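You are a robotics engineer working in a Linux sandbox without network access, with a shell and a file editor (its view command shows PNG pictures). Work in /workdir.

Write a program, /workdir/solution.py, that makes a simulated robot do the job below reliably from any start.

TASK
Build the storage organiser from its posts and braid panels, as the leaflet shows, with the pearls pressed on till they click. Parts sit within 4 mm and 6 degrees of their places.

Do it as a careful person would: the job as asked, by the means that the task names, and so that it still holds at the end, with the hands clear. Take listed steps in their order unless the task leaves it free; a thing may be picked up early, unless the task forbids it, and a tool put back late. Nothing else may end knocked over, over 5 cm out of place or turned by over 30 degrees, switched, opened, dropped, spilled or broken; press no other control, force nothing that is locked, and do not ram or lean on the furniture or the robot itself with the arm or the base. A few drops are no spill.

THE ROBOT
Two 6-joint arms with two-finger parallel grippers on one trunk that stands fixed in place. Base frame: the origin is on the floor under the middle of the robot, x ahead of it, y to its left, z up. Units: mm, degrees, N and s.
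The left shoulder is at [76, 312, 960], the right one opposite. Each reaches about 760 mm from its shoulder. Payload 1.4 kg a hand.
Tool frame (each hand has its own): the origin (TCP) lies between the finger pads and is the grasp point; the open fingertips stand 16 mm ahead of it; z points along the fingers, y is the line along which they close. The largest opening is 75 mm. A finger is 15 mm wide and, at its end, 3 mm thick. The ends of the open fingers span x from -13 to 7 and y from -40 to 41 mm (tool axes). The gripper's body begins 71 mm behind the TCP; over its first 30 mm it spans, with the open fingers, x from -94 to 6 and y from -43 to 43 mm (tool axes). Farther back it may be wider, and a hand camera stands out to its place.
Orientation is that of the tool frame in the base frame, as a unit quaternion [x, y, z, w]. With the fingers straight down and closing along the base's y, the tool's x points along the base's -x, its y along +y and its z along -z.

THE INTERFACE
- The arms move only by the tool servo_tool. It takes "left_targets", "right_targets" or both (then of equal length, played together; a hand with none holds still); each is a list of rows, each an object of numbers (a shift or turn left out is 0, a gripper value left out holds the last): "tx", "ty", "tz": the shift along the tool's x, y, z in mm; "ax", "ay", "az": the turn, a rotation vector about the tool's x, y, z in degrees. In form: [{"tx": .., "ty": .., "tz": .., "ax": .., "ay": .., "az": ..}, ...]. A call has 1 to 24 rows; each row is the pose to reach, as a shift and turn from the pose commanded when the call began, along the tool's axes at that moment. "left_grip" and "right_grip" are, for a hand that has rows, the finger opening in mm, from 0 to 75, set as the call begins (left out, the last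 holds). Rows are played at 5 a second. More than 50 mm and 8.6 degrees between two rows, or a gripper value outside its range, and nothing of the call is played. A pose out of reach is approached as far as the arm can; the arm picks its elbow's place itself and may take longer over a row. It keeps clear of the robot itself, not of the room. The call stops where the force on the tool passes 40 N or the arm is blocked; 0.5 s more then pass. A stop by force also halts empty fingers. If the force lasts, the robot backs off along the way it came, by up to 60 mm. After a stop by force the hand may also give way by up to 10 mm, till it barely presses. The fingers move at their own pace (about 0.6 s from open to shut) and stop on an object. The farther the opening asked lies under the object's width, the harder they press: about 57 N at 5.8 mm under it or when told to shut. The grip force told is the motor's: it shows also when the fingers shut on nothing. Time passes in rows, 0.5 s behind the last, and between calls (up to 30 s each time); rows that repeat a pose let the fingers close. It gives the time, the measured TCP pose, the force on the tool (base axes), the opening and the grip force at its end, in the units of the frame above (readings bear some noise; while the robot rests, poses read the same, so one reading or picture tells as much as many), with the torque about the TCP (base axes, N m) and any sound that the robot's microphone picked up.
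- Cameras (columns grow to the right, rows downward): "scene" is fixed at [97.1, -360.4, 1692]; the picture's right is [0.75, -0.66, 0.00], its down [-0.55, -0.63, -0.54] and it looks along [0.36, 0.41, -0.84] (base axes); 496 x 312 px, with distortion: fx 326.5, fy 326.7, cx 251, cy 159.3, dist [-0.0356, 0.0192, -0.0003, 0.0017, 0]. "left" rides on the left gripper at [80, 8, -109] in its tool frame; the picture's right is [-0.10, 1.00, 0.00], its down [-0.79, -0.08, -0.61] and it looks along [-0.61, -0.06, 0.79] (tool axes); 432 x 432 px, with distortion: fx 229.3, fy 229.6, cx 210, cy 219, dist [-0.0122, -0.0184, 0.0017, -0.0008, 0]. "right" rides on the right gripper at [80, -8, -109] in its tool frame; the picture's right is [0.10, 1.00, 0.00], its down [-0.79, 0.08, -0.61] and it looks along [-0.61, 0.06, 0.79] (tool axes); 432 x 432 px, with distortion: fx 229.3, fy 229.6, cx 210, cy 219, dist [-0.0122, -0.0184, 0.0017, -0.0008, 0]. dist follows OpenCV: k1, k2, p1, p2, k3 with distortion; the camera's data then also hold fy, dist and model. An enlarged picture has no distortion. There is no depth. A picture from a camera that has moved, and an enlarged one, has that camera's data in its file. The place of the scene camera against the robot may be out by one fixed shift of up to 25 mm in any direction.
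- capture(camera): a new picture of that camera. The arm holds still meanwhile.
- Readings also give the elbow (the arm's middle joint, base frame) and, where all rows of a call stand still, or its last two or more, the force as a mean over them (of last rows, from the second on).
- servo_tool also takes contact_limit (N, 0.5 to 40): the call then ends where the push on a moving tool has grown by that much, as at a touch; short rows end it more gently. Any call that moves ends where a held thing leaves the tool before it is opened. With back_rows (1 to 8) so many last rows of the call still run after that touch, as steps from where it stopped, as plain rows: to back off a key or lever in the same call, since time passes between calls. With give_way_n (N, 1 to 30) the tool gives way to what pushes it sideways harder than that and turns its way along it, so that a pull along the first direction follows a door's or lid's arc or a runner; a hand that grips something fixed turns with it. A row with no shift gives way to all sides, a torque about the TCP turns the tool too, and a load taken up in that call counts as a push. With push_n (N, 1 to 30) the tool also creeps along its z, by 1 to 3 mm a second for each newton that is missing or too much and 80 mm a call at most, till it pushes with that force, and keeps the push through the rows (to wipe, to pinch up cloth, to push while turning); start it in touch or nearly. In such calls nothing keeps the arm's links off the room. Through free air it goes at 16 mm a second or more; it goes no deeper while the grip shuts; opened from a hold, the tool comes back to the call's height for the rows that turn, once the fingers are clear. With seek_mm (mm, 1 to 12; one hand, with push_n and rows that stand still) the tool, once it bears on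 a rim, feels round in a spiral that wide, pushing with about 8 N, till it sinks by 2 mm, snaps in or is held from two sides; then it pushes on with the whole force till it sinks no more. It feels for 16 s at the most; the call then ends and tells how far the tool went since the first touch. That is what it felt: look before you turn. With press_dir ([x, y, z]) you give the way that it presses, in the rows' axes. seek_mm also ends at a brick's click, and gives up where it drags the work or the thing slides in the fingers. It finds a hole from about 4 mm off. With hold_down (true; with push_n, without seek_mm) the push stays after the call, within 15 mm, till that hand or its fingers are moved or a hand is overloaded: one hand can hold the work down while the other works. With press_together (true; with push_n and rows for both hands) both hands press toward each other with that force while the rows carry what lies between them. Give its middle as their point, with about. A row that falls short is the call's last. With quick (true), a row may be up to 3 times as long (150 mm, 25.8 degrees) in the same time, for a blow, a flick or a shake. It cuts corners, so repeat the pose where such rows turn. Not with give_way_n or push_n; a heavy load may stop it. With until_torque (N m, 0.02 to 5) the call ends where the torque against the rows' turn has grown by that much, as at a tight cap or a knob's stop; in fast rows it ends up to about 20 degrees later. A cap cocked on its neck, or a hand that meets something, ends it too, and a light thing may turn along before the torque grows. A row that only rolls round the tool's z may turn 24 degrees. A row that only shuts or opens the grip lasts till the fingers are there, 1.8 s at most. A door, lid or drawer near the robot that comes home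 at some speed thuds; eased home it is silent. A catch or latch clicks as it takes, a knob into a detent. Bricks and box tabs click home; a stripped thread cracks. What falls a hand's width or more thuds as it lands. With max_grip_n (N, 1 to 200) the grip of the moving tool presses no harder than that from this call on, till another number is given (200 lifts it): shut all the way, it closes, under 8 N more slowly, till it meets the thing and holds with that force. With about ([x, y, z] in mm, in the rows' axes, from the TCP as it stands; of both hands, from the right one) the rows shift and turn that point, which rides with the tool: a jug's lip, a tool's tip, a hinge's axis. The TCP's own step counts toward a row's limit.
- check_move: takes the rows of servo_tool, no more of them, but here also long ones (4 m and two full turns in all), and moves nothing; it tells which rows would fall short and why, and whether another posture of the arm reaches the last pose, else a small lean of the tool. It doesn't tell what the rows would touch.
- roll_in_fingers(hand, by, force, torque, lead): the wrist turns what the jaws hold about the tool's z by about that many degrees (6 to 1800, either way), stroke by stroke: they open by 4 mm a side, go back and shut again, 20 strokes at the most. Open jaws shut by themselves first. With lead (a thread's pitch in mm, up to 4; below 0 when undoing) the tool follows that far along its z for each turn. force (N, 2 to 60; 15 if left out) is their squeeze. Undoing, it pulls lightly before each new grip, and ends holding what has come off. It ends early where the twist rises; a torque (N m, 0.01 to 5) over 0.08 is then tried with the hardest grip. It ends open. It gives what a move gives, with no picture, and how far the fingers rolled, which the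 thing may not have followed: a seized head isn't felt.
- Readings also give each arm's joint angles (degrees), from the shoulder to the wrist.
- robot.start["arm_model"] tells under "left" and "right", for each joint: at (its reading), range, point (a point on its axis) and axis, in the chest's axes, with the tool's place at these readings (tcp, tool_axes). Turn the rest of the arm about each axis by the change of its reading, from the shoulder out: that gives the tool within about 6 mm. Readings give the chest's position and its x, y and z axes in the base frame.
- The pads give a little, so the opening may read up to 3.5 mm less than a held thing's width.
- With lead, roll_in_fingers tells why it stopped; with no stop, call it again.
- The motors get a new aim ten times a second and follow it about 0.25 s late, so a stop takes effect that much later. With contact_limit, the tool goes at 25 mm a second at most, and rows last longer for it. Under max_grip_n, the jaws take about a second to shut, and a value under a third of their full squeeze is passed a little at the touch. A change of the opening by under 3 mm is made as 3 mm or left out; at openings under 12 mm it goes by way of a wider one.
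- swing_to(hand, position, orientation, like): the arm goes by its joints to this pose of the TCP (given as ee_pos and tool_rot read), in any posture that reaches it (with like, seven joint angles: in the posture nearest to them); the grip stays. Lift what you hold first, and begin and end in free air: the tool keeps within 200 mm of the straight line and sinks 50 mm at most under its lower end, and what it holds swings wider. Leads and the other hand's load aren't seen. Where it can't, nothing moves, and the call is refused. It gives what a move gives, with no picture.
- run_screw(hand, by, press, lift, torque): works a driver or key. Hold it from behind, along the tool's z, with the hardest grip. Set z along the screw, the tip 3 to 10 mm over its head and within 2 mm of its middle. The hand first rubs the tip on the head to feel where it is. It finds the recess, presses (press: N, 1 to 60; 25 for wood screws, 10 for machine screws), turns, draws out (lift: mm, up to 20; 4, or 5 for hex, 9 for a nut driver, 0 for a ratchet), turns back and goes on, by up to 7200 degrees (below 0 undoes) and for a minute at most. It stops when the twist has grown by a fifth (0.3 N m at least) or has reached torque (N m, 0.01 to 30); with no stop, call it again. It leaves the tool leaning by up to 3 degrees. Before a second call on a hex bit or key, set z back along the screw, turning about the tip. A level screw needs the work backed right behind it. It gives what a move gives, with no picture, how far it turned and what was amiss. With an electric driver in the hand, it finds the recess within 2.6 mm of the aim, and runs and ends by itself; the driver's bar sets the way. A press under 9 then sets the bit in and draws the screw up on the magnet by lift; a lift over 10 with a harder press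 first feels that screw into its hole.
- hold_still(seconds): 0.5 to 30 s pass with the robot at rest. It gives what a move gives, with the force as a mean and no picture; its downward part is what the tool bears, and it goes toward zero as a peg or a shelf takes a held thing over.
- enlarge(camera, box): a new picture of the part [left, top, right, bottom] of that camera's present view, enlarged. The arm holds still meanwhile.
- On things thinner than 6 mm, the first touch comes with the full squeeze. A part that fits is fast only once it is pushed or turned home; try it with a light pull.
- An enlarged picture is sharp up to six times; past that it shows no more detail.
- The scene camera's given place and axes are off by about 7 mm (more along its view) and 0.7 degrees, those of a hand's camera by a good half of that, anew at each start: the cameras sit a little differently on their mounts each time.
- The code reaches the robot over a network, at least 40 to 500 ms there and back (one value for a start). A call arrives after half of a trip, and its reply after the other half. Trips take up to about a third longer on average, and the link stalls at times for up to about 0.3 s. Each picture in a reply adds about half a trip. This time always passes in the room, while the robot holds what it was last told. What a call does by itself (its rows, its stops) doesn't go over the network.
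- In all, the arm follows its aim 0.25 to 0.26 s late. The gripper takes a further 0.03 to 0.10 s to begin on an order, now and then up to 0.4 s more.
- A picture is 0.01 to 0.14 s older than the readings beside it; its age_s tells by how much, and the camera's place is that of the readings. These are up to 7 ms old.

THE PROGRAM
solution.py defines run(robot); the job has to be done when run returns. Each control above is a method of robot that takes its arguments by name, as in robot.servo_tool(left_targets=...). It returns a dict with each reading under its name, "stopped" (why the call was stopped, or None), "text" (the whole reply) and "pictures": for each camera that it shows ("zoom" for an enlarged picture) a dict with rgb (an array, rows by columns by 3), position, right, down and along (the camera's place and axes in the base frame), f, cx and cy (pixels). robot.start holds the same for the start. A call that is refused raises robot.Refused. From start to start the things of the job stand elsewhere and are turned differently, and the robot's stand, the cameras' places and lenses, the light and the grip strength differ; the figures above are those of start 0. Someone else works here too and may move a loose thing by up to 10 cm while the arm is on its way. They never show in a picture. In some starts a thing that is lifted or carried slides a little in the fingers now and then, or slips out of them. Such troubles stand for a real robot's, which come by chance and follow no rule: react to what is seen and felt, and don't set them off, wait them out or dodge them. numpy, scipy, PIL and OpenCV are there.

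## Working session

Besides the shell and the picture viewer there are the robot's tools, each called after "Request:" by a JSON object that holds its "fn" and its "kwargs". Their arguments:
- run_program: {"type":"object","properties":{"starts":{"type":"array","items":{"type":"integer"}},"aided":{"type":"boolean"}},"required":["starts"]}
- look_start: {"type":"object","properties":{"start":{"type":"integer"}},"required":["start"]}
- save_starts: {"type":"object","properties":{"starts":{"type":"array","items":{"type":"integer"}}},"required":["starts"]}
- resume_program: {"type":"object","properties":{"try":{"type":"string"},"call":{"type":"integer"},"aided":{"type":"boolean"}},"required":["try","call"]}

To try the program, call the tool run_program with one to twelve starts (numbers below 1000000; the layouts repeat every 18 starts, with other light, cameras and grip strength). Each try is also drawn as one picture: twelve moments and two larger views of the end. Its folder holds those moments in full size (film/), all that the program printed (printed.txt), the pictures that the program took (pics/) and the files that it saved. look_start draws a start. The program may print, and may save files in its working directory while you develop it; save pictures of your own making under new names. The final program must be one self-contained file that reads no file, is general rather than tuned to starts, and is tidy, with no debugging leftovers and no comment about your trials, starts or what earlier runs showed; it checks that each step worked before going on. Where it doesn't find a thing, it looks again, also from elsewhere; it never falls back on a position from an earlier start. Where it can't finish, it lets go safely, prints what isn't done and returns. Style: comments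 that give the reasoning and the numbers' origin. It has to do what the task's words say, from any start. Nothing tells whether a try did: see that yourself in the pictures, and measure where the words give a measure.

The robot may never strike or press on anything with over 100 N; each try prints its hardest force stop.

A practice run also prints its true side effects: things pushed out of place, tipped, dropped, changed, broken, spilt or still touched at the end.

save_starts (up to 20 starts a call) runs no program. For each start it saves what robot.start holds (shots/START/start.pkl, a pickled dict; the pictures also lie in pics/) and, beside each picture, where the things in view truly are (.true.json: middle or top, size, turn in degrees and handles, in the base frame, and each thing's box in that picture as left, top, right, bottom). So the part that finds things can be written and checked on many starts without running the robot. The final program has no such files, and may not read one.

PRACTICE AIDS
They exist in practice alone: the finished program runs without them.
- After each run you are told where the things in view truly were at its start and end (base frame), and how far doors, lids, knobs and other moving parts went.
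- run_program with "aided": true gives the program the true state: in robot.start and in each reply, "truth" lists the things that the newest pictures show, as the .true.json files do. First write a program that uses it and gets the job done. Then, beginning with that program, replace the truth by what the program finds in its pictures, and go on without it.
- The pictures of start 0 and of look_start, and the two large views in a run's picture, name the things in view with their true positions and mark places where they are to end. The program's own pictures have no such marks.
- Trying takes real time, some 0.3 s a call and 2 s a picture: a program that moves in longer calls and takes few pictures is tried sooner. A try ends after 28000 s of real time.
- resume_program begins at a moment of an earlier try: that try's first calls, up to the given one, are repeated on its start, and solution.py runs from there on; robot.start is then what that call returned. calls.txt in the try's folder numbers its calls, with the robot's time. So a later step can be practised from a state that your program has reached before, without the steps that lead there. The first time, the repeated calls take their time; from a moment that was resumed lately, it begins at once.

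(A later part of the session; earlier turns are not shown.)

```bash
cd /workdir; sed -n 1,440p src/h_job.py
```

```text
# ---------------------------------------------------------------- the job


class Place:
    """Where a part belongs, in the base's frame; it fits there at every multiple of period."""

    def __init__(self, kind, x, y, z, yaw, period):
        self.kind, self.frame, self.period, self.part = kind, flat(x, y, z, yaw), period, None


def leaflet():
    """The leaflet's steps in their order. Within a step the order is free."""
    half = PITCH / 2
    return [[Place("light post" if y else "dark post", x, y, 0, 0, 90) for x in (half, -half) for y in (-PITCH, 0, PITCH)],
            [Place("red panel", x, y, 0, 0, 180) for x in (half, -half) for y in (half, -half)],
            [Place("green panel", 0, y, 0, 90, 180) for y in (PITCH, -PITCH)],
            [Place("divider", 0, 0, 0, 90, 180)],
            [Place("pearl", x, y, POST_HEIGHT, 0, 15) for x in (half, -half) for y in (-PITCH, PITCH)]]


# Survey views of the left arm: the camera's place and what it looks at, both from the base's
# middle, and a swivel and lean that exercise the wrist. The right arm's are their mirror image.
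VIEWS = [((-250, 230, 310), (0, 0), 0, 0), ((-90, 300, 290), (0, 60), 0, 8), ((-260, -10, 260), (0, 60), 10, -8),
         ((-130, 110, 330), (0, 60), -25, 0), ((-270, 140, 215), (0, 40), 0, 10), ((-330, 260, 330), (-110, 250), 0, 0),
         ((-250, 430, 300), (-60, 240), 0, 0), ((-240, 100, 300), (-40, 290), 0, 0),
         ((-130, 280, 310), (60, 290), 0, 0), ((-110, 450, 280), (70, 270), 0, 0)]
WORK_SPOT = np.array([365.0, 20])    # with the base here, both arms reach its places with a hand that leans little


MOST_SETBACKS = 20
POST_LEAN, POST_AIM = 13.0, 1.8      # so leaned, a tenon's corner that is aimed this far inside dips 2.3 mm into the hole


def on_board(base):
    return flat(*base[:2, 3], BASE_Z, yaw_of(base))


def leaned(hole, signs, inside, depth, lean):
    """A post that leans over one corner of its tenon, which lies so far inside the hole and so deep."""
    signs = np.r_[signs, 0]
    return (hole @ pose(signs * (TENON - inside) - depth * EZ, turn(lean * np.cross(EZ, signs)))
            @ pose(TENON_LENGTH * EZ - signs * TENON))


class Stuck(Exception):
    """The job cannot go on."""


class Job:
    def __init__(self, robot):
        self.robot, self.calibration = robot, Calibration()
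        self.arms = self.left, self.right = [Arm(robot, self.calibration, side) for side in (1, -1)]
        self.steps = leaflet()
        self.places = [place for step in self.steps for place in step]
        self.base = self.board = None
        self.fixtures, self.loose = [], []
        self.slide_to = None      # where the base has yet to be slid to
        self.carrying = None      # the arm, grasp and last step for the part in hand
        self.aim = None           # the arm at work and the pose that it is making for
        self.doubt = None         # a spot that has to be looked over
        self.setbacks = 0

    # ---- what is where

    def built(self):
        return [place.part for place in self.places if place.part]

    def bodies(self, *without):
        return [b for b in [self.base, *self.fixtures, *self.loose, *self.built()] if b not in without]

    def move_base(self, frame):
        """The base takes along what is built on it."""
        for part in self.built():
            part.pose = frame @ inv(self.base.pose) @ part.pose
        self.base.pose = frame

    def other(self, arm):
        return self.right if arm is self.left else self.left

    def obstacles(self, arm, *without):
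        return Obstacles(self.bodies(*without) + [Body(shape, self.other(arm).pose) for shape in HAND_BOXES])

    def view_from(self, arm, tool):
        try:
            arm.swing(arm.joints_at(tool))
        except self.robot.Refused:
            return None
        arm.note(self.robot.hold_still(seconds=0.7))
        return arm.look()

    def calibrate(self):
        """Finds the base and looks at it from many sides, which shows each arm's errors."""
        calibration, pictures, close = self.calibration, [], []
        for arm in self.arms:
            arm.swing(arm.joints_at(arm.home))
        for arm in self.arms:
            own, mirror = [], np.array([1, arm.side, 1])
            for x, y, tilt in [(362, 100, 20), (330, 0, 10), (400, 200, 25), (420, 50, 30)]:
                picture = self.view_from(arm, pose((x, y * arm.side, 985), tool_axes(0, tilt)))
                if picture:
                    own.append(picture)
                    if sight_plate(calibration, picture, BASE, spot_plate(picture, BASE, (-6, -3, 0, 3, 6)), 18):
                        break
            else:
                raise Trouble("the base is not to be found")
            for index, (eye, target, swivel, lean) in enumerate(VIEWS):
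                if index < 4:
                    calibration.solve()
                middle = calibration.plate(BASE)[:3, 3]
                picture = self.view_from(arm, aimed(arm, middle + mirror * eye, middle + mirror * (*target, 0),
                                                    swivel * arm.side, lean * arm.side))
                if picture:
                    own.append(picture)
                    sight_plate(calibration, picture, BASE, calibration.plate(BASE), 18)
                    if index >= 5:
                        close += [arm.look(frame=[left, 0, left + 216, 216]) for left in (0, 216)]
            arm.swing(arm.joints_at(arm.home))
            calibration.find_mount(own)
            pictures += own
        calibration.solve(2)
        pictures = [calibration.place(picture) for picture in pictures]
        # The spare block is a second landmark, right among the loose parts.
        for picture in pictures:
            if BLOCK in calibration.plates:
                break
            if picture.side > 0:
                sight_plate(calibration, picture, BLOCK, spot_plate(picture, BLOCK, (0,)), 12)
        if BLOCK in calibration.plates:
            calibration.sightings.pop()
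            for picture in pictures:
                sight_plate(calibration, picture, BLOCK, calibration.plate(BLOCK), 6)
            calibration.solve(2)
            self.fixtures.append(Body(BLOCK, calibration.plate(BLOCK)))
        self.base = Body(BASE, calibration.plate(BASE))
        return [[calibration.place(picture) for picture in group] for group in (pictures, close)]

    def survey(self):
        self.fixtures = []
        whole, close = self.calibrate()
        base = self.base.pose
        board = outline(whole, BOARD, [flat(*base[:2, 3], BOARD_Z, yaw_of(base) + yaw) for yaw in (0, -3, 3)], grid(100, 10))
        if not board:
            raise Trouble("the work board is not to be found")
        # The leaflet leans back by 30 degrees on a low foot, somewhere behind the board.
        easel = outline(whole, LEAFLET, [board.pose @ flat(275, 0, -3, yaw) @ pose(rot=turn((0, 30, 0)))
                                         for yaw in range(-18, 19, 6)], grid(70, 10, second_reach=220))
        board.pose, self.board = flat(*board.pose[:2, 3], BOARD_Z, yaw_of(board.pose)), board
        self.fixtures += [board, easel] if easel else [board]
        self.find(whole + close, apply(board.pose, grid(280, 4, second_reach=480) + 40 * EX))
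        self.slide_to = self.work_pose()

    def missing(self):
        """The kinds of the parts whose whereabouts are not known."""
        kinds = [place.kind for place in self.places if not place.part]
        for part in self.loose + [arm.held for arm in self.arms if arm.held]:
            kinds.remove(part.kind)
        return kinds

    def find(self, pictures, area):
        plates = [body for body in self.bodies() if body.shape in (BOARD, BASE, BLOCK)]
        parts, stands = detect(pictures, self.missing(), area, plates, self.bodies(self.board))
        self.loose += parts
        self.fixtures += stands
        self.trace("found", None, [], [(p.kind, apply(p.pose, p.shape.centre).round().tolist(), int(lean_of(p.pose))) for p in parts], self.missing())

    def look_round(self, centre):
        """Looks at a spot from four sides, forgets the parts that have gone from there, and seeks the missing ones."""
        centre = np.r_[centre[:2], BOARD_Z]
        arm = min(self.arms, key=lambda arm: np.linalg.norm(centre - arm.shoulder) + 1000 * bool(arm.held))
        self.park(self.other(arm))
        back, pictures = unit((arm.shoulder - centre) * (1, 1, 0)), []
        for azimuth, distance, height in ((-55, 170, 250), (0, 190, 240), (55, 170, 250), (0, 60, 290)):
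            self.go(arm, aimed(arm, centre + distance * turn((0, 0, azimuth)) @ back + height * EZ, centre), 75)
            pictures += [arm.look(), arm.look(centre, 250)]
        if np.linalg.norm(self.base.pose[:3, 3] - centre) < 170:
            self.find_base(pictures[-2::-2])
        for part in list(self.loose):
            middle, before = apply(part.pose, part.shape.centre), part.pose
            clear = clearest(pictures, middle, self.bodies(part))
            if np.linalg.norm(middle - centre) < 160 and len(clear) > 3:
                search(clear[:3], part, [before], grid(9, 1.5), 1.5, self.bodies(part))
                if settle(clear, part, self.bodies(part)) < 0.45:
                    self.trace("gone", clear[:2], [part], part.kind, middle)
                    self.loose.remove(part)
        self.find(pictures, centre + grid(220, 4))

    def search_table(self):
        """Panels are sought from the side of their stands, the other parts from the other side."""
        way = -1 if SHAPES[self.missing()[0]] in FLAT else 1
        for y, x in itertools.product((330, 110, -130, -330)[::way], (-90, 130)):
            if self.missing():
                self.look_round(apply(self.board.pose, (x, y, 0)))
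        if self.missing():
            raise Stuck("not to be found: " + ", ".join(self.missing()))

    # ---- carrying

    def go(self, arm, tool, opening=None, make_way=True):
        """Travels to a pose, with the hand and what it holds clear of everything known."""
        points, other = hand_points(max(arm.width, opening or 0)), self.other(arm)
        if arm.held:
            points = np.r_[points, apply(arm.grasp, arm.held.shape.skin())]
        if make_way and any(arms_gap(joints, other.joints, arm.side) < 110
                            for joints in np.linspace(arm.joints, arm.joints_at(tool), 6)[1:]):
            self.park(other)
        up, across, down = route(arm, tool, self.obstacles(arm), points)
        if up:
            arm.follow(up)
        if not arm.in_step:
            arm.swing(arm.joints)
        arm.follow(across, rest=1 if down else 3, grip=opening)
        if down:
            arm.follow(down, rest=2)

    def park(self, arm):
        if np.linalg.norm(arm.pose[:3, 3] - arm.home[:3, 3]) > 30:
            self.go(arm, arm.home, make_way=False)

    def refind(self, arm, part):
        """Looks closely at a part that is about to be taken; someone may have moved it."""
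        bodies = [part, part.stand] if part.stand else [part]
        before, others = [body.pose for body in bodies], self.bodies(*bodies)
        for reach in (12, 22):
            picture = arm.look(apply(part.pose, part.shape.centre), 2 * np.linalg.norm(part.shape.half) + 2 * reach + 16)
            share, count = (locate_in_stand if part.stand else locate)([picture], part, reach, others)
            self.trace("refind", [picture], bodies, share, count, six_of(inv(before[0]) @ part.pose))
            if share > 0.6 and count > 20:
                return
            for body, frame in zip(bodies, before):
                body.pose = frame
        raise Trouble("the %s is not where it was" % part.kind)

    def take(self, arm, part, grasp):
        middle = part.shape.centre
        offset = grasp.tool[:3, 3] - apply(part.pose, middle)
        self.aim = arm, grasp.tool
        self.go(arm, backed(grasp.tool, APPROACH), grasp.opening)
        before = part.pose
        self.refind(arm, part)
        swivel = 0 if part.shape is PEARL and is_upright(part) else turn_of(part.pose[:3, :3] @ before[:3, :3].T)[2]
        tool = flat(*apply(part.pose, middle), swivel) @ pose(offset, grasp.tool[:3, :3])
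        arm.line(tool, 10, rest=2)
        reached = arm.pose
        arm.fingers(0, max_grip_n=8 if grasp.skew else 200)
        # The pads give by about 1 mm; fingers that come in askew bear on their edges at first.
        if -3.5 < arm.width - grasp.width + 1 < 3.5 + 0.8 * grasp.skew:
            self.loose.remove(part)
            part.home = part.pose
            arm.held, arm.grasp = part, pose((inv(reached) @ tool)[:3, 3] * (1, 0, 1)) @ grasp.held
            if grasp.skew and part.stand:
                self.ease_out(arm, reached)
                arm.fingers(0, max_grip_n=200)
            arm.line(raised(arm, reached, 25), 8)
            if grasp.skew and not part.stand:
                arm.fingers(0, max_grip_n=200)
        self.trace("took", None, [], part.kind, arm.width, six_of(inv(tool) @ reached))
        if arm.held and arm.width < 2:
            raise Trouble("the %s slipped from the fingers" % part.kind)
        if abs(arm.width - grasp.width + 1) > 3.5:
            if arm.held:
                arm.line(reached, 8)
                arm.held = None
                self.loose.append(part)
            arm.fingers(grasp.opening)
            arm.line(backed(reached, APPROACH), 10)
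            raise Trouble("the fingers did not get the %s" % part.kind)
        part.stand = None

    def ease_out(self, arm, start):
        """A part that is held askew swings round as it leaves its stand, and for that moment it is loose.

        So the hand creeps past that height: the part then sinks no farther than onto the stand's top.
        """
        heights = np.r_[4, 8, np.arange(10.5, 21, 0.6)]
        try:
            arm.follow([arm.joints_at(shifted(start, height * EZ)) for height in heights], rest=3)
        except Trouble:
            pass      # the swing may end the call; the width of the grip tells how things stand
        self.trace("eased", None, [], arm.width, six_of(inv(start) @ arm.pose), arm.reply["stopped"])

    def release(self, arm, spare=16):
        # Rows are relative, so their small errors add up; the next journey begins with a swing.
        part, arm.held, arm.in_step = arm.held, None, False
        part.pose = arm.pose @ arm.grasp
        arm.fingers(min(75, arm.width + spare))
        return part

    def landmarks(self):
        return [self.base] + [place.part for place in self.steps[0] if place.part]

    def base_fit(self, pictures, others, frame, sigma):
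        """A fit of the base, which lies at frame within sigma, and of its posts, which have some play."""
        fit = Fit(pictures, others).tie(self.base, sigma, frame)
        for place in self.steps[0]:
            if place.part:
                quarters = round(yaw_of(inv(self.base.pose) @ place.part.pose) / 90)
                fit.tie(place.part, [0.4, 0.4, 0.2, 1, 1, 3], place.frame @ flat(0, 0, 0, 90 * quarters), to=self.base)
        return fit

    def find_base(self, pictures):
        """Makes sure where the base is; it is loose, and may have been shoved or moved."""
        before, others = on_board(self.base.pose), self.built()
        for reach, step, turns in ((8, 2, (0, -3, 3)), (112, 4, range(-32, 33, 4))):
            matches = []
            for yaw in turns:
                self.move_base(before @ flat(0, 0, 0, yaw))
                shift, score = best_shift(pictures[:3], self.landmarks()[:1 if reach > 50 else None], grid(reach, step), step, others)
                matches.append((score, shifted(self.base.pose, shift)))
            self.move_base(max(matches, key=lambda match: match[0])[1])
            fit = self.base_fit(pictures, others, self.base.pose, [9, 9, 0.2, 0.1, 0.1, 5]).tie_hands(1.5, 0.3)
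            share, count = fit.solve((4, 2.5, 1.5, 1)).borne_out(self.landmarks())
            self.trace("find base", pictures[:3], self.landmarks(), share, count, six_of(inv(before) @ self.base.pose))
            if share > 0.6 and count > 60:
                return True
        self.move_base(before)
        return False

    def inspect(self, arm, point, size, reach, watched=False, needed=8):
        """Measures the held part against the base and its posts, all in the same pictures.

        The base is then put where this posture sees it. If watched, the other hand looks too.
        A small reach (mm) means that this has just been done, and only refines it.
        """
        pictures = [a.look(point, size) for a in (arm, self.other(arm))[:1 + watched]]
        hands, part, before = [picture.hand for picture in pictures], arm.held, self.base.pose
        landmarks, others, slack = self.landmarks(), self.built() + hands, min(1, reach / 6)
        if part:
            part.pose = hands[0].pose @ arm.grasp
            others.append(part)
        shift = best_shift(pictures[:1], landmarks, across_sight(pictures[0], point, reach, 1), 1, others)[0]
        self.move_base(shifted(before, shift))
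        fit = self.base_fit(pictures, others, on_board(before) if slack == 1 else before,
                            slack * np.array([4, 4, 1.2, 0.25, 0.25, 1]) * max(1, reach / 9))
        if watched:
            fit.tie(hands[1], [3, 3, 2, 0.3, 0.3, 0.3], shown=False)
            shift = best_shift(pictures[1:], landmarks, across_sight(pictures[1], point, 10, 1), 1, others)[0]
            hands[1].pose = shifted(hands[1].pose, -shift)
        if part:
            fit.solve((2, 1.2))
            far = find_held(arm, pictures, reach, others)
            tie_held(fit, arm, hands[0], 4 if far else slack)
        fit.solve((2, 1.3, 0.8, 0.6))
        share, count = fit.borne_out(landmarks)
        self.trace("inspect", pictures, fit.shown, "%.2f %d" % (share, count), "%.2f %d" % fit.support.get(part, (0, 0)), six_of(inv(before) @ self.base.pose), six_of(inv(arm.grasp) @ inv(hands[0].pose) @ part.pose) if part else "")
        if count < needed or needed and share < 0.5 or part and fit.support[part][0] < 0.5:
            self.move_base(before)
            if reach < 15:
                return self.inspect(arm, point, 300, 16, watched, needed)
            raise Trouble("the base or the held part is not as expected")
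        if part:
            arm.grasp = inv(hands[0].pose) @ part.pose
        for place in self.places[len(self.steps[0]):]:
            if place.part:
                place.part.pose = self.base.pose @ place.frame

    def watch(self, arm, target, depth):
        """One camera tells little along its line of sight, so the other hand's looks across that line.

        It leaves the working hand room to come down by depth.
        """
        other, tools = self.other(arm), [shifted(arm.pose, -share * depth * EZ) for share in (0, 0.5, 1)]
        sight = target - apply(arm.pose, self.calibration.mount[arm.side][:3, 3])
        obstacles = Obstacles(self.bodies() + [Body(shape, tools[0]) for shape in HAND_BOXES[1:]])
        self.go(other, viewpoint(other, target, unit(np.cross(EZ, sight)), obstacles, list(map(arm.joints_at, tools))),
                75, make_way=False)

    def drag(self, arm, hole, goal):
        """Slides the base to goal by the gripped post, which stands in a hole."""
        start, grip = self.base.pose, inv(self.base.pose) @ arm.pose
        shift = goal[:3, 3] - start[:3, 3]
        # The base slides at about 5 N, which the soft joints must be led by.
        lead = arm.bias(hole, 3 * unit(shift) - 1.5 * EZ)
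        path = arm.straight(arm.pose, goal @ grip, 5)
        for first in range(0, len(path), 4):
            leg = path[first:first + 4]
            arm.play([joints + lead for joints in leg] + [leg[-1] + lead])
            lead = np.clip(lead + 0.5 * (leg[-1] - arm.joints), -12, 12)
        arm.play([arm.joints + share * (arm.command - arm.joints) for share in (0.6, 0.3, 0, 0)])
        moved = arm.pose @ inv(grip)
        self.move_base(on_board(moved))

    # ---- posts

    def post_goals(self, places):
        def goals(grasp):
            # Pressing down shoves the foot away from under the wrist, so that side's corner goes first.
            wrist = apply(inv(grasp.held), WRIST)[:2]
            for place, yaw, signs in itertools.product(places, range(0, 360, 90), CORNERS):
                if (wrist * signs).max() < 25:
                    hole = self.base.pose @ place.frame @ flat(0, 0, 0, yaw)
                    poses = [leaned(hole, signs, POST_AIM, 0, POST_LEAN), hole, shifted(hole, 35 * EZ)]
                    yield (place, yaw, signs), [p @ inv(grasp.held) for p in poses], 2 * places.index(place)
        return goals

    def insert_post(self, arm, place, yaw, signs):
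        """Neither tenon nor hole is chamfered, and the play is 1 mm, so the post goes in corner first."""
        corner = np.r_[TENON * np.array(signs), -TENON_LENGTH]

        def hole():
            return self.base.pose @ place.frame @ flat(0, 0, 0, yaw)

        def tool(inside, depth, lean):
            return leaned(hole(), signs, inside, depth, lean) @ inv(arm.grasp)

        def tip():
            return apply(arm.grasp, [corner])

        def where():
            return (TENON - apply(inv(hole()) @ arm.pose, tip()[0]) * (*signs, 1)) - TENON * EZ

        def depth():
            return where()[2]

        def lower(to):
            arm.play([arm.command + arm.dip(hole()[:3, 3], to - depth())] * 3)

        def wrist_push(sideways, down):
            return arm.bias(hole()[:3, 3], hole()[:3, :3] @ (*(sideways * np.array(signs)), -down)) * WRIST_ONLY

        self.go(arm, tool(POST_AIM, -16, POST_LEAN))
        steep, watched = np.hypot(*apply(inv(arm.grasp), WRIST)[:2]) > 100, False
        for attempt in range(4):
            if (steep or attempt) and not watched:
                self.watch(arm, apply(hole(), 10 * EZ), 30)
                watched = True
            for gap, size, reach in ((7, 220, 7), (4, 70, 2))[attempt == 2:]:
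                arm.poise(tool(POST_AIM, 0, POST_LEAN), tip(), gap, 2.5)
                self.inspect(arm, apply(hole(), 8 * EZ), size, reach, watched)
            if np.abs(arm.misses(tool(POST_AIM, 0, POST_LEAN), tip())[0, :2]).max() > 1:
                arm.poise(tool(POST_AIM, 0, POST_LEAN), tip(), 3, 1)
            log = [where()]  #D
            # The corner dips in without bearing on the rim, where friction would hold it.
            lower(1.9)
            log += [where(), arm.force[2]]  #D
            if depth() < 1.2:
                lower(1.9)
                log += [where()]  #D
            # The soft wrist draws it into the hole's corner, and keeps it there while the post is set upright.
            push = wrist_push(1.5, 1.7)
            arm.play([np.where(WRIST_ONLY, arm.joints + share * push, arm.command) for share in (0.5, 1, 1)])
```

```bash
cd /workdir; sed -n 441,880p src/h_job.py
```

```text
            log += ["side", where()]  #D
            lower(4.5)
            log += ["down", where(), arm.force[2]]  #D
            if depth() > 1.5:
                push = wrist_push(1, 1.7)
                arm.play([arm.joints_at(tool(0, 4.5 + 2.5 * t, POST_LEAN * (1 - t))) + push
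                          for t in (0.15, 0.3, 0.45, 0.6, 0.8, 1, 1)])
                log += ["up", where()]  #D
            if depth() > 3.5:
                push = wrist_push(0, 4)
                arm.play([arm.joints_at(tool(0, d, 0)) + push for d in (9, 12, 15, 15.5, 15.5)])
                log += ["home", where(), arm.force[2]]  #D
            self.trace("post", None, [], apply(inv(arm.grasp), WRIST)[:2] * signs, *log)
            if depth() > 9.5:
                return self.fitted(arm, place, yaw, watched)
            arm.line(shifted(arm.pose, (12 + depth()) * EZ), 6)
        raise Trouble("the post does not go into its hole")

    def fitted(self, arm, place, yaw, watched=False):
        """Lets go of a part that is home, and draws the hand away. A post is looked at first."""
        part, frame = arm.held, place.frame @ flat(0, 0, 0, yaw)
        arm.relax()
        if place in self.steps[0]:
            self.inspect(arm, apply(self.base.pose @ frame, 30 * EZ), 200, 3, watched, needed=0)
            error = six_of(inv(self.base.pose @ frame) @ part.pose)
            self.trace("seated", None, [], error)
            if np.abs(error[:3]).max() > 3.5 or np.abs(error[3:]).max() > 8:
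                raise Trouble("the %s does not sit in its place" % part.kind)
        self.release(arm)
        part.pose, place.part = self.base.pose @ frame, part
        arm.line(backed(arm.pose, APPROACH), 12)

    # ---- panels

    def post_near(self, point):
        return min((place.part for place in self.steps[0] if place.part),
                   key=lambda post: np.linalg.norm(post.pose[:3, 3] - point))

    def mouth(self, place):
        """Where a panel's foot meets the grooves of its two posts, which have some play."""
        frame, ends = self.base.pose @ place.frame, []
        for sign in (-1, 1):
            post = self.post_near(apply(frame, (0, sign * PITCH / 2, 0))).pose
            inward = min(np.r_[post[:3, :2].T, -post[:3, :2].T], key=lambda axis: sign * axis @ frame[:3, 1])
            ends.append(apply(post, POST_HEIGHT * EZ) + (CORE + 1) * inward)
        along = ends[1] - ends[0]
        return flat(*np.mean(ends, 0), np.degrees(np.arctan2(-along[0], along[1])))

    def panel_goals(self, places):
        def goals(grasp):
            for place, yaw in itertools.product(places, (0, 180)):
                tool = self.base.pose @ place.frame @ flat(0, 0, 0, yaw) @ inv(grasp.held)
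                yield (place, yaw), [shifted(tool, height * EZ) for height in (0, 40, POST_HEIGHT + 22)], 40 * places.index(place)
        return goals

    def insert_panel(self, arm, place, yaw):
        """The grooves catch a panel from about 1.5 mm off, so it is set over them to 0.6 mm."""
        ends = np.array([(0, -PANEL_HALF, 0), (0, PANEL_HALF, 0)])

        def tool(height):
            return shifted(self.mouth(place), height * EZ) @ flat(0, 0, 0, yaw) @ inv(arm.grasp)

        def heights():
            return apply(inv(self.mouth(place)) @ arm.pose @ arm.grasp, ends)[:, 2]

        def look(reach, height=8, size=150):
            self.inspect(arm, apply(self.mouth(place), height * EZ), size, reach, watched=True)

        # It is first looked at well over the posts, in case it has slid down in the fingers.
        self.go(arm, raised(arm, tool(22), 13))
        self.watch(arm, self.mouth(place)[:3, 3], 100)
        look(9, 30, 190)
        for attempt in range(6):
            arm.poise(tool(0), apply(arm.grasp, ends), 6, 1)
            look(3)
            if np.abs(arm.misses(tool(0), apply(arm.grasp, ends))[:, :2]).max() > 0.6:
                arm.poise(tool(0), apply(arm.grasp, ends), 6, 0.6)
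            miss = arm.misses(tool(0), apply(arm.grasp, ends))  #D
            arm.play([arm.command + arm.dip(self.mouth(place)[:3, 3], heights().min() + 3.5)] * 3)
            h1 = heights()  #D
            if heights().max() < -0.5:
                arm.line(tool(-8), 2, rest=1)
                h2 = heights()  #D
                look(3)
                self.trace("panel", None, [], miss[:, :2].ravel(), h1, h2, heights())
                if heights().max() < -4:
                    break
            self.trace("panel failed", None, [], miss[:, :2].ravel(), h1)
            arm.line(shifted(arm.pose, (14 - heights().min()) * EZ), 5)
        else:
            raise Trouble("the %s does not go into its grooves" % place.kind)
        arm.line(tool(-POST_HEIGHT - 1.5), 7, rest=2)
        self.trace("panel home", None, [], heights(), arm.force)
        if heights().max() > 3 - POST_HEIGHT:
            look(9, -25, 190)
            arm.line(tool(-POST_HEIGHT - 3), 7, rest=2)
        if heights().max() > 8 - POST_HEIGHT:
            raise Trouble("the %s sticks in its grooves" % place.kind)
        self.fitted(arm, place, yaw)

    # ---- pearls

    def pearl_goals(self, places):
        def goals(grasp):
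            # A steep hand would have to press with its soft wrist.
            if -grasp.held[2, 2] > np.cos(np.radians(38)):
                for place, yaw in itertools.product(places, range(0, 360, 30)):
                    tool = self.base.pose @ place.frame @ flat(0, 0, 0, yaw) @ inv(grasp.held)
                    lever = tool[:2, :3] @ WRIST
                    yield (place, yaw), [tool, shifted(tool, 30 * EZ)], np.hypot(*lever) / 10 + 3 * places.index(place)
        return goals

    def press_pearl(self, arm, place, yaw):
        """The socket finds the stud from about 2.5 mm off, and clicks on under 10 to 20 N."""
        post = self.post_near(apply(self.base.pose, place.frame[:3, 3]))

        def seat(height):
            return apply(post.pose, (POST_HEIGHT + height) * EZ)

        def tool(height):
            return flat(*seat(height), yaw_of(self.base.pose) + yaw) @ inv(arm.grasp)

        def height():
            return apply(inv(post.pose) @ arm.pose, arm.grasp[:3, 3])[2] - POST_HEIGHT

        self.go(arm, tool(25))
        self.inspect(arm, seat(10), 200, 8)
        arm.heard = ""
        for attempt in range(6):
            arm.poise(tool(STUD_HEIGHT), [arm.grasp[:3, 3]], 5, 1.5)
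            self.inspect(arm, seat(10), 90, 2.5)
            if np.abs(arm.misses(tool(STUD_HEIGHT), [arm.grasp[:3, 3]])[0, :2]).max() > 0.9:
                arm.poise(tool(STUD_HEIGHT), [arm.grasp[:3, 3]], 5, 0.9)
            self.trace("pearl over", None, [], arm.misses(tool(STUD_HEIGHT), [arm.grasp[:3, 3]])[0], height())
            arm.play([arm.command + arm.dip(seat(0), height() - 4.5)] * 3)
            arm.line(tool(0), 2, rest=1)
            self.trace("pearl down", None, [], height(), arm.force)
            for force in (9, 15, 21, 28, 36) if height() < 4 else ():
                # The wrist is led by a little less, as its friction helps it hold.
                arm.play([arm.joints_at(tool(0)) + arm.bias(seat(0), -force * EZ) * (1, 1, 1, 0.8, 0.8, 0.8)] * 4)
                self.trace("press", None, [], force, height(), arm.force, arm.heard)
                if "snap" in arm.heard:
                    arm.play([arm.joints_at(tool(0))] * 3)
                    return self.fitted(arm, place, yaw)
            arm.line(tool(22), 5)
        raise Trouble("the pearl does not click on")

    # ---- setting parts aside

    def free_spots(self, arm, part):
        """A few places on the board with room round them, at a handy distance from the shoulder, and their costs."""
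        spots = apply(self.board.pose, grid(135, 15, second_reach=405))
        room = Obstacles(self.bodies(part, self.board) + self.way()).distances(spots + 5 * EZ)
        cost = (np.abs(np.hypot(*(spots[:, :2] - arm.shoulder[:2]).T) - 380) / 10
                + np.maximum(75 - room, 0) / 2 + np.maximum(320 - spots[:, 0], 0) / 4)
        cost[room < 27] = np.inf
        chosen = []
        while len(chosen) < 7 and cost.min() < np.inf:
            chosen.append((spots[cost.argmin()], cost.min()))
            cost[np.linalg.norm(spots - chosen[-1][0], axis=1) < 55] = np.inf
        return chosen

    def standing_goals(self, arm, part):
        """A pearl rights itself from a lean of 30 degrees; up to 14 are used."""
        spots = self.free_spots(arm, part)

        def goals(grasp):
            closing = grasp.held[1, :3]
            for lean in (0, 7, -7, 14, -14):
                frame = pose(COLLAR_RADIUS * np.sin(np.radians(abs(lean))) * EZ, turn(lean * closing))
                if abs(closing[2]) < 0.2 and (frame @ inv(grasp.held))[2, 2] < -0.55:
                    for (spot, cost), yaw in itertools.product(spots, range(0, 360, 30)):
                        rest = flat(*spot, yaw)
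                        tool = rest @ frame @ inv(grasp.held)
                        yield (rest @ frame, rest), [tool, backed(tool, 35)], cost + abs(lean)
        return goals

    def handy_goals(self, arm, part):
        """The part rests as it did, but nearer. If it lies, then so that a hand that leans back can take it."""
        obstacles, middle, rests = Obstacles(self.bodies(part)), apply(part.home, part.shape.centre), []
        things = Obstacles(self.bodies(part, self.board) + self.way())
        start = shifted(part.home, (np.abs(part.home[2, :3]) @ part.shape.half) * EZ - middle)
        for (spot, cost), yaw in itertools.product(self.free_spots(arm, part), range(0, 360, 20)):
            rest = flat(*spot, yaw) @ start
            body = apply(rest, part.shape.skin())
            if things.distances(body).min() < 10 or (np.abs(apply(inv(self.board.pose), body))[:, :2] > BOARD.half[:2]).any():
                continue
            if lean_of(rest) > 30:
                tool = pose(apply(rest, 0.65 * part.shape.height * EZ),
                            tool_axes(np.degrees(np.arctan2(rest[1, 2], rest[0, 2])), -35))
                tools = [backed(tool, distance) for distance in (6, APPROACH)]
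                cost += reach_cost(arm, tools) + gap_cost(obstacles.hand_gap(tools, 40))
            if cost < np.inf:
                rests.append((rest, cost))

        def goals(grasp):
            for rest, cost in rests:
                tool = rest @ inv(grasp.held)
                yield (rest, rest), [tool, backed(tool, 35)], cost
        return goals

    def set_down(self, arm, goal, rest):
        tool = goal @ inv(arm.grasp)
        self.go(arm, shifted(tool, 20 * EZ))
        arm.line(shifted(tool, -1.5 * EZ), 4, rest=2)
        self.trace("set", None, [], six_of(inv(tool) @ arm.pose), arm.force)
        arm.relax()
        part = self.release(arm, 24)
        part.pose = shifted(rest, (part.pose[:3, 3] - goal[:3, 3]) * (1, 1, 0))
        self.loose.append(part)
        arm.line(backed(arm.pose, APPROACH), 10)

    # ---- bringing the base within reach

    def work_pose(self):
        """The pose nearest to WORK_SPOT that the base can slide to, staying on the board and off the fixtures."""
        fixtures = Obstacles([body for body in self.fixtures if body is not self.board])
        rim = grid(BASE.half[0], 10, second_reach=BASE.half[1])

        def free(shift):
            end = apply(self.base.pose, rim) + shift
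            # The corner posts, on which the pearls are pressed, stay over the board.
            return ((np.abs(apply(inv(self.board.pose), end)[:, :2]) < BOARD.half[:2] + 6).all()
                    and all(fixtures.distances(end - share * shift - 8 * EZ).min() > 10 for share in (0, 0.25, 0.5, 0.75)))

        def cost(shift):
            return np.linalg.norm((self.base.pose[:2, 3] + shift[:2] - WORK_SPOT) * (1, 0.7)) + 0.2 * abs(shift[1])

        shift = next(filter(free, sorted(grid(200, 5, second_reach=35), key=cost)), np.zeros(3))
        return shifted(self.base.pose, shift) if cost(np.zeros(3)) > cost(shift) + 35 else None

    def way(self):
        """The room that the base still has to pass through."""
        if self.slide_to is None:
            return []
        shift = self.slide_to[:3, 3] - self.base.pose[:3, 3]
        return [Body(BASE, shifted(self.base.pose, share * shift)) for share in (0, 0.5, 1)]

    def slide_base(self, post):
        """Takes hold of a post that stands in the base, and draws the base along by it."""
        shift = self.slide_to[:3, 3] - self.base.pose[:3, 3]

        def goals(grasp):
            yield (), [shifted(grasp.tool, shift)], 10 * grasp.skew
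        plans = [(arm, plan(arm, post, goals, Obstacles(self.bodies(post)))) for arm in self.arms]
        arm, grasp = min(plans, key=lambda entry: entry[1].cost + 10 * (entry[0] is self.right) if entry[1] else np.inf)
        if grasp:
            self.aim = arm, grasp.tool
            self.go(arm, backed(grasp.tool, APPROACH), grasp.opening)
            self.inspect(arm, post.pose[:3, 3], 220, 8)
            arm.line(post.pose @ inv(grasp.held), 10, rest=2)
            arm.fingers(0, max_grip_n=200)
            self.drag(arm, post.pose[:3, 3], shifted(self.base.pose, shift))
            arm.fingers(grasp.opening)
            arm.line(backed(arm.pose, APPROACH), 12)
            self.slide_to, self.aim = None, (arm, arm.pose)
            self.inspect(arm, post.pose[:3, 3], 260, 20)
        self.slide_to = None

    # ---- what to do next

    def ways(self, arm, part, places):
        """What can be done with a part, the most direct first: the goals, the last step and a cost."""
        places = [place for place in places if place.kind == part.kind]
        if part.shape in FLAT:
            yield self.panel_goals(places), self.insert_panel, 0
            return
        if part.shape is not PEARL:
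            yield self.post_goals(places), self.insert_post, 0
        elif places and lean_of(part.home) < 30:
            yield self.pearl_goals(places), self.press_pearl, 0
        else:
            yield self.standing_goals(arm, part), self.set_down, 0
        # Other parts go first, as that may make room, but a lying post needs the base still bare.
        yield self.handy_goals(arm, part), self.set_down, 60 * (part.shape is PEARL or lean_of(part.home) < 30)

    def move_for(self, part, places):
        """The most direct way on for a part that is not too chancy, as cost, arm, grasp and last step."""
        arms = sorted(self.arms, key=lambda arm: np.linalg.norm(part.pose[:3, 3] - arm.shoulder))
        arms = [arm for arm in arms if np.linalg.norm(part.pose[:2, 3] - arm.shoulder[:2]) < 740]
        best, part.home = (np.inf,), part.pose
        for options in zip(*(self.ways(arm, part, places) for arm in arms)):
            for arm, (goals, finish, extra) in zip(arms, options):
                grasp = plan(arm, part, goals, Obstacles(self.bodies(part)))
                if grasp and grasp.cost + extra < best[0]:
                    best = (grasp.cost + extra, arm, grasp, finish)
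                if best[0] < (15 if part.shape in FLAT else 85) + 20 * part.moves:
                    return best
        return best

    def advance(self, parts, places):
        """Takes one of the parts to one of the places, or else a step on its way there."""
        def urgency(part):
            distance = min(np.linalg.norm(part.pose[:3, 3] - arm.shoulder) for arm in self.arms)
            # The panels' first place is the farthest, and gets the handiest. Other parts that lie or
            # stand far off need a steep hand, for which there is more room early on.
            return distance if part.shape in FLAT else -distance - 300 * (is_upright(part) == (part.shape is PEARL))

        best = (np.inf,)
        for part in sorted(parts, key=urgency):
            move = self.move_for(part, places)
            if move[0] < best[0]:
                best = (*move, part)
            if best[0] < (15 if part.shape in FLAT else 62):
                break
        if best[0] == np.inf or best[-1].moves > 7:
            raise Stuck("no grasp takes the %s on" % parts[0].kind)
        cost, arm, grasp, finish, part = best
        self.trace("PLAN", None, [], part.kind, apply(part.pose, part.shape.centre).round(), int(lean_of(part.pose)), arm.name, finish.__name__, "cost %d tilt %d skew %d" % (cost, lean_of(grasp.tool @ pose(rot=turn((180, 0, 0)))), grasp.skew), grasp.goal[0].frame[:2, 3] if finish != self.set_down else grasp.goal[1][:2, 3].round())
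        part.moves += 1
        self.carrying = arm, grasp, finish
        self.take(arm, part, grasp)

    def open_places(self):
        """The empty places of the first step that is not complete."""
        return next(filter(None, ([place for place in step if not place.part] for step in self.steps)), [])

    def step(self):
        places = self.open_places()
        if any(arm.held for arm in self.arms):
            arm, grasp, finish = self.carrying
            self.aim = arm, grasp.goal_tool
            finish(arm, *grasp.goal)
        elif self.missing():
            self.search_table()
        elif self.slide_to is not None:
            anchor = min(self.steps[0], key=lambda place: np.hypot(*place.frame[:2, 3]) + place.frame[0, 3] / 9)
            way = Obstacles(self.way())
            blocking = [part for part in self.loose if part.shape not in FLAT
                        and way.distances(apply(part.pose, part.shape.skin())).min() < 14]
            if not anchor.part:
                parts = [part for part in self.loose if part.kind == anchor.kind]
                self.advance([part for part in parts if part in blocking]
                             or [part for part in parts if is_upright(part)] or parts, [anchor])
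            elif blocking:
                self.advance(blocking, places)
            else:
                self.slide_base(anchor.part)
        else:
            self.advance([part for part in self.loose if any(part.kind == place.kind for place in places)], places)

    def rethink(self):
        """Chooses anew where the part in hand goes: the base may have moved, or that way have failed."""
        arm, grasp, _ = self.carrying
        grasp.held, best = arm.grasp, np.inf
        for goals, finish, extra in self.ways(arm, arm.held, self.open_places()):
            cost = extra + choose_goal(arm, grasp, goals, Obstacles(self.bodies()), best - extra)
            if cost < best:
                best, self.carrying = cost, (arm, grasp, finish)
        self.trace("rethink", None, [], best, self.carrying[2].__name__)
        if best == np.inf:
            raise Stuck("the %s cannot be brought to its place" % arm.held.kind)

    def recover(self):
        """After a mishap the place is looked over anew. A part that is still in the fingers is tried again."""
        reply = self.robot.hold_still(seconds=1)
        for arm in self.arms:
            arm.note(reply)
        for arm in self.arms:
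            if arm.held and arm.width < 2:
                self.trace("LOST", None, [], arm.held.kind, arm.pose[:3, 3])
                arm.held, self.aim, self.doubt = None, None, arm.pose[:3, 3]
        if self.aim:
            arm, tool = self.aim
            arm.failed_at.append(tool)
            self.aim, self.doubt = None, tool[:3, 3]
        if self.doubt is not None:
            spot, self.doubt = self.doubt, None
            self.look_round(spot)
        if any(arm.held for arm in self.arms):
            self.rethink()

    def review(self):
        """Looks at the finished organiser from both sides; returns the parts that it cannot confirm."""
        pictures, middle = [], apply(self.base.pose, 40 * EZ)
        for arm in self.arms:
            for eye in ((-170, 90, 230), (40, 260, 210)):
                self.go(arm, aimed(arm, middle + np.array(eye) * (1, arm.side, 1), middle), 75)
                pictures.append(arm.look(middle, 300))
            self.park(arm)
        self.find_base(pictures)
        doubtful = []
        for place in self.places:
            part, before = place.part, place.part.pose
            fit = Fit(pictures, self.bodies(part)).tie(part, [1, 1, 2, 1, 1, 2]).solve((3, 2, 1.2))
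            self.trace("review", None, [], part.kind, "%.2f %d" % fit.support[part], part.pose[:3, 3] - apply(self.base.pose, place.frame[:3, 3]))
            if fit.support[part][0] < 0.35 or np.linalg.norm(part.pose[:3, 3] - before[:3, 3]) > 4:
                doubtful.append(part.kind)
        self.trace("review", pictures, self.built())
        return doubtful

    def build(self):
        troubled = False
        while True:
            try:
                if troubled:
                    self.recover()
                troubled = False
                if not self.board:
                    self.survey()
                elif self.open_places():
                    self.step()
                else:
                    return self.review()
            except (Trouble, self.robot.Refused) as trouble:
                self.setbacks, troubled = self.setbacks + 1, True
                self.trace("TROUBLE", None, [], trouble)
                if self.setbacks > MOST_SETBACKS:
                    raise Stuck(str(trouble))

    def withdraw(self):
        """Puts back what a hand still holds, and takes both hands out of the way."""
        for arm in self.arms:
            try:
                if arm.held:
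                    self.set_down(arm, arm.held.home, arm.held.home)
                self.park(arm)
            except (Trouble, self.robot.Refused) as trouble:
                print("the %s hand could not withdraw: %s" % (arm.name, trouble))


def run(robot):
    job, doubtful = Job(robot), []
    try:
        doubtful = job.build()
    except Stuck as reason:
        print("stopped:", reason)
    if job.board:
        job.withdraw()
    undone = [place.kind for place in job.places if not place.part]
    print("not in place: " + ", ".join(undone) if undone else "all parts are fitted")
    if doubtful:
        print("the last look could not confirm: " + ", ".join(doubtful))
```

```bash
cd /workdir; for s in 19 20 21 23 24 28 29 30 31 32 34 35; do echo "== $s"; grep -E "TROUBLE|LOST|STUCK|  ! |gone|rethink|END" runs/030_start$s/log.txt | cut -c1-170; done; cat tmp/lg.sh; cat exp/common.py
```

```text
== 19
  ! 357 servo_tool ['stopped in row 17 (right hand): the held thing left the tool; the commanded pose is now the measured one']
  ! 512 servo_tool ['heard: snap']
  ! 553 servo_tool ['heard: snap']
  ! 593 servo_tool ['heard: snap']
  ! 632 servo_tool ['heard: snap']
END [] 542 MB
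== 20
  ! 356 servo_tool ['stopped in row 14 (right hand): the held thing left the tool; the commanded pose is now the measured one']
  ! 452 servo_tool ['stopped in row 17 (right hand): the held thing left the tool; the commanded pose is now the measured one']
  ! 510 servo_tool ['heard: snap']
  ! 521 servo_tool ['the left forearm leant on something, up to 25 N']
  ! 522 servo_tool ['the left forearm leant on something, up to 26 N']
  ! 523 servo_tool ['the left forearm leant on something, up to 25 N']
  ! 524 servo_tool ['the left forearm leant on something, up to 25 N']
   524 TROUBLE the fingers did not get the pearl
   537 gone pearl [399.8 291.7 761.1]
  ! 570 servo_tool ['heard: snap']
  ! 612 servo_tool ['heard: snap']
   657 TROUBLE the fingers did not get the pearl
   670 gone pearl [440.8 394.5 759.6]
   712 TROUBLE the pearl does not click on
   728 rethink 17.7 press_pearl
  ! 741 servo_tool ['heard: snap']
END [] 420 MB
== 21
   428 TROUBLE the way is out of the right arm's reach
   444 rethink 51.35 insert_panel
  ! 446 servo_tool ['stopped in row 18 (right hand): the held thing left the tool; the commanded pose is now the measured one']
   446 TROUBLE the right arm did not get there: stopped in row 18 (right hand): the held thing left the tool; the commanded pose is now the measured one
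   447 LOST green panel [439.  -30.6 911.9]
STUCK no grasp takes the green panel on
END ['green panel', 'divider', 'pearl', 'pearl', 'pearl', 'pearl'] 538 MB
== 23
  ! 516 servo_tool ['heard: snap']
  ! 558 servo_tool ['heard: snap']
  ! 597 servo_tool ['heard: snap']
  ! 636 servo_tool ['heard: snap']
END [] 519 MB
== 24
   341 TROUBLE the way is out of the right arm's reach
   357 rethink 40 insert_panel
  ! 445 servo_tool ['stopped in row 13 (right hand): the held thing left the tool; the commanded pose is now the measured one']
  ! 535 servo_tool ['stopped in row 22 (right hand): the held thing left the tool; the commanded pose is now the measured one']
  ! 587 servo_tool ['heard: snap']
  ! 611 servo_tool ['heard: snap']
  ! 648 servo_tool ['heard: snap']
  ! 686 servo_tool ['heard: snap']
END [] 427 MB
== 28
  ! 538 servo_tool ['heard: snap']
  ! 580 servo_tool ['heard: snap']
  ! 622 servo_tool ['heard: snap']
  ! 662 servo_tool ['heard: snap']
END [] 515 MB
== 29
  ! 375 servo_tool ['stopped in row 11 (right hand): the held thing left the tool; the commanded pose is now the measured one']
   493 TROUBLE the pearl is not where it was
   511 gone pearl [635.  460.5 756.4]
   514 TROUBLE the pearl is not where it was
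   528 gone pearl [632.4 462.1 760. ]
   555 TROUBLE the pearl is not where it was
  ! 591 servo_tool ['heard: snap']
  ! 634 servo_tool ['heard: snap']
  ! 674 servo_tool ['heard: snap']
  ! 714 servo_tool ['heard: snap']
END [] 542 MB
== 30
   329 TROUBLE the red panel sticks in its grooves
   345 rethink 60.27 insert_panel
  ! 447 servo_tool ['stopped in row 18 (right hand): the held thing left the tool; the commanded pose is now the measured one']
  ! 516 servo_tool ['stopped in row 6 (right hand): the held thing left the tool; the commanded pose is now the measured one']
   516 TROUBLE the right arm did not get there: stopped in row 6 (right hand): the held thing left the tool; the commanded pose is now the measured one
   517 LOST green panel [ 480.2 -174.9  917.9]
   534 TROUBLE the green panel is not where it was
   550 TROUBLE the green panel is not where it was
  ! 640 servo_tool ['stopped in row 1 (left hand): the force on the tool passed its limit at 40 N (the readings are from after the stop); the commanded pose is now the me
   640 TROUBLE the left arm did not get there: stopped in row 1 (left hand): the force on the tool passed its limit at 40 N (the readings are from after the stop); the co
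  ! 675 servo_tool ['heard: snap']
  ! 695 servo_tool ['heard: thud']
  ! 715 servo_tool ['heard: snap']
   725 TROUBLE the pearl is not where it was
   739 gone pearl [305.9 328.8 761.9]
STUCK not to be found: pearl
END ['pearl', 'pearl'] 543 MB
== 31
  ! 268 servo_tool ['left hand out of reach, approached as far as the arm can: row 3 (row 3: the arm would meet the other arm; short by 4.0 mm and 4.0 degrees)']
   268 TROUBLE the left arm did not get there: out of reach
   286 rethink 0 insert_post
  ! 562 servo_tool ['heard: snap']
  ! 604 servo_tool ['heard: snap']
  ! 645 servo_tool ['heard: snap']
  ! 701 servo_tool ['heard: snap']
END [] 508 MB
== 32
   479 TROUBLE the fingers did not get the divider
  ! 480 hold_still ['stopped (right hand): the force on the tool passed its limit at 40 N (the readings are from after the stop); the commanded pose is now the measured o
  ! 499 servo_tool ['stopped in row 4 (right hand): the force on the tool passed its limit at 44 N (the readings are from after the stop); the commanded pose is now the m
   499 TROUBLE the right arm did not get there: stopped in row 4 (right hand): the force on the tool passed its limit at 44 N (the readings are from after the stop); the 
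   517 rethink 0 insert_panel
   592 TROUBLE the divider does not go into its grooves
   607 rethink 35 insert_panel
  ! 671 servo_tool ['heard: snap']
  ! 713 servo_tool ['heard: snap']
  ! 762 servo_tool ['heard: snap']
  ! 819 servo_tool ['heard: snap']
END [] 534 MB
== 34
   553 TROUBLE the pearl does not click on
   569 rethink 61.28 set_down
  ! 596 servo_tool ['heard: snap']
  ! 638 servo_tool ['heard: snap']
  ! 680 servo_tool ['heard: snap']
  ! 732 servo_tool ['heard: snap']
END [] 537 MB
== 35
  ! 366 servo_tool ['stopped in row 17 (right hand): the held thing left the tool; the commanded pose is now the measured one']
  ! 526 servo_tool ['heard: snap']
   538 TROUBLE the pearl is not where it was
  ! 587 servo_tool ['heard: snap']
  ! 647 servo_tool ['heard: snap']
  ! 688 servo_tool ['heard: snap']
END [] 514 MB
#!/bin/bash
# compact log view: lg.sh run start from to
awk -v a=${3:-0} -v b=${4:-99999} '{n=($1=="!")?$2:$1} n+0>=a && n+0<=b && $1!="=="' runs/$1_start$2/log.txt | tr -s ' ' | sed 's/\[ /[/g; s/np.float64//g' | cut -c1-${W:-190}
import pickle, os, time
np.set_printoptions(precision=1,suppress=True,linewidth=200)
LOG=open('log.txt','w'); COUNT=[0,0]
def P(*a): print(*[round(float(x),2) if isinstance(x,(float,np.floating)) else x for x in a],file=LOG,flush=True)
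def dbg(pic,bodies,name,others=()):
    scale=1.25
    im=cv2.resize((255*(pic.rgb[...,::-1]/255.)**.7).astype(np.uint8),None,fx=scale,fy=scale,interpolation=cv2.INTER_CUBIC)
    cols=[(0,255,0),(0,0,255),(255,0,255),(255,255,0),(255,0,0)]
    for i,b in enumerate(bodies):
        for u,v in pic.project(apply(b.pose,pic.visible_edges(b,list(bodies)+list(others))[:,:3])):
            cv2.circle(im,(int(round((u+.5)*scale-.5)),int(round((v+.5)*scale-.5))),1,cols[i%5],-1)
    cv2.imwrite(name+'.jpg',im[::-1,::-1])
def _trace(self,what,pic,bodies,*a):
    P('  ',COUNT[0],what,*a)
    for i,p in enumerate(pic or []): dbg(p,bodies,'d%04d%s'%(COUNT[0],'abcdefghij'[i]),[q.hand for q in pic])
Job.trace=_trace
class Counted:
    def __init__(s,r): s.r=r; s.start=r.start; s.Refused=r.Refused
    def __getattr__(s,n):
        f=getattr(s.r,n)
        def g(**k):
            COUNT[0]+=1; r=f(**k)
            odd=[l[:200] for l in r['text'].split('\n') if l and not l.startswith(('t:','left_','right_','chest','stops so far','left joints allow','right joints allow'))]
            if odd and n not in ('capture','enlarge'): P('  !',COUNT[0],n,odd)
            return r
        return g
def save(job,extra=None):
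    G={id(v):k for k,v in globals().items() if isinstance(v,(Shape,type)) and getattr(v,'__module__','')==Job.__module__}
    class Pk(pickle.Pickler):
        def persistent_id(s,o): return 'robot' if o is job.robot else G.get(id(o))
    if extra:
        with open('find%d.pkl'%COUNT[0],'wb') as f: return Pk(f).dump((job,*extra))
    with open('state%d.pkl'%COUNT[0],'wb') as f: Pk(f).dump(job)
    P('== saved',COUNT[0],round(time.process_time()),round(time.time()-T0))
def restore(robot,path):
    class Up(pickle.Unpickler):
        def persistent_load(s,k): return robot if k=='robot' else globals()[k]
    COUNT[0]=int(path.split('state')[1][:-4])
    job=Up(open('/workdir/runs/'+path,'rb')).load()
    for a in job.arms: a.home=pose((300, 400 * a.side, 1000), tool_axes(0, 0))
    for b in job.bodies(): b.__dict__.setdefault('stand',None); b.__dict__.setdefault('home',b.pose)
    for a in job.arms: a.__dict__.setdefault('failed_at',[])
    job.aim=job.doubt=None
    for p in job.loose:
        if p.shape in (PANEL,DIVIDER) and not p.stand:
            p.stand=min([b for b in job.fixtures if b.shape is STAND],key=lambda b:np.linalg.norm(b.pose[:3,3]-p.pose[:3,3])); p.stand.pose=flat(*p.pose[:3,3],yaw_of(p.pose))
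    return job
_find=Job.find
def _saving(self,pictures,area,*a):
    if self.missing() and len(pictures)<20: save(self,(pictures,area))
    return _find(self,pictures,area,*a)
Job.find=_saving
cv2.setNumThreads(1)
T0=time.time()
```

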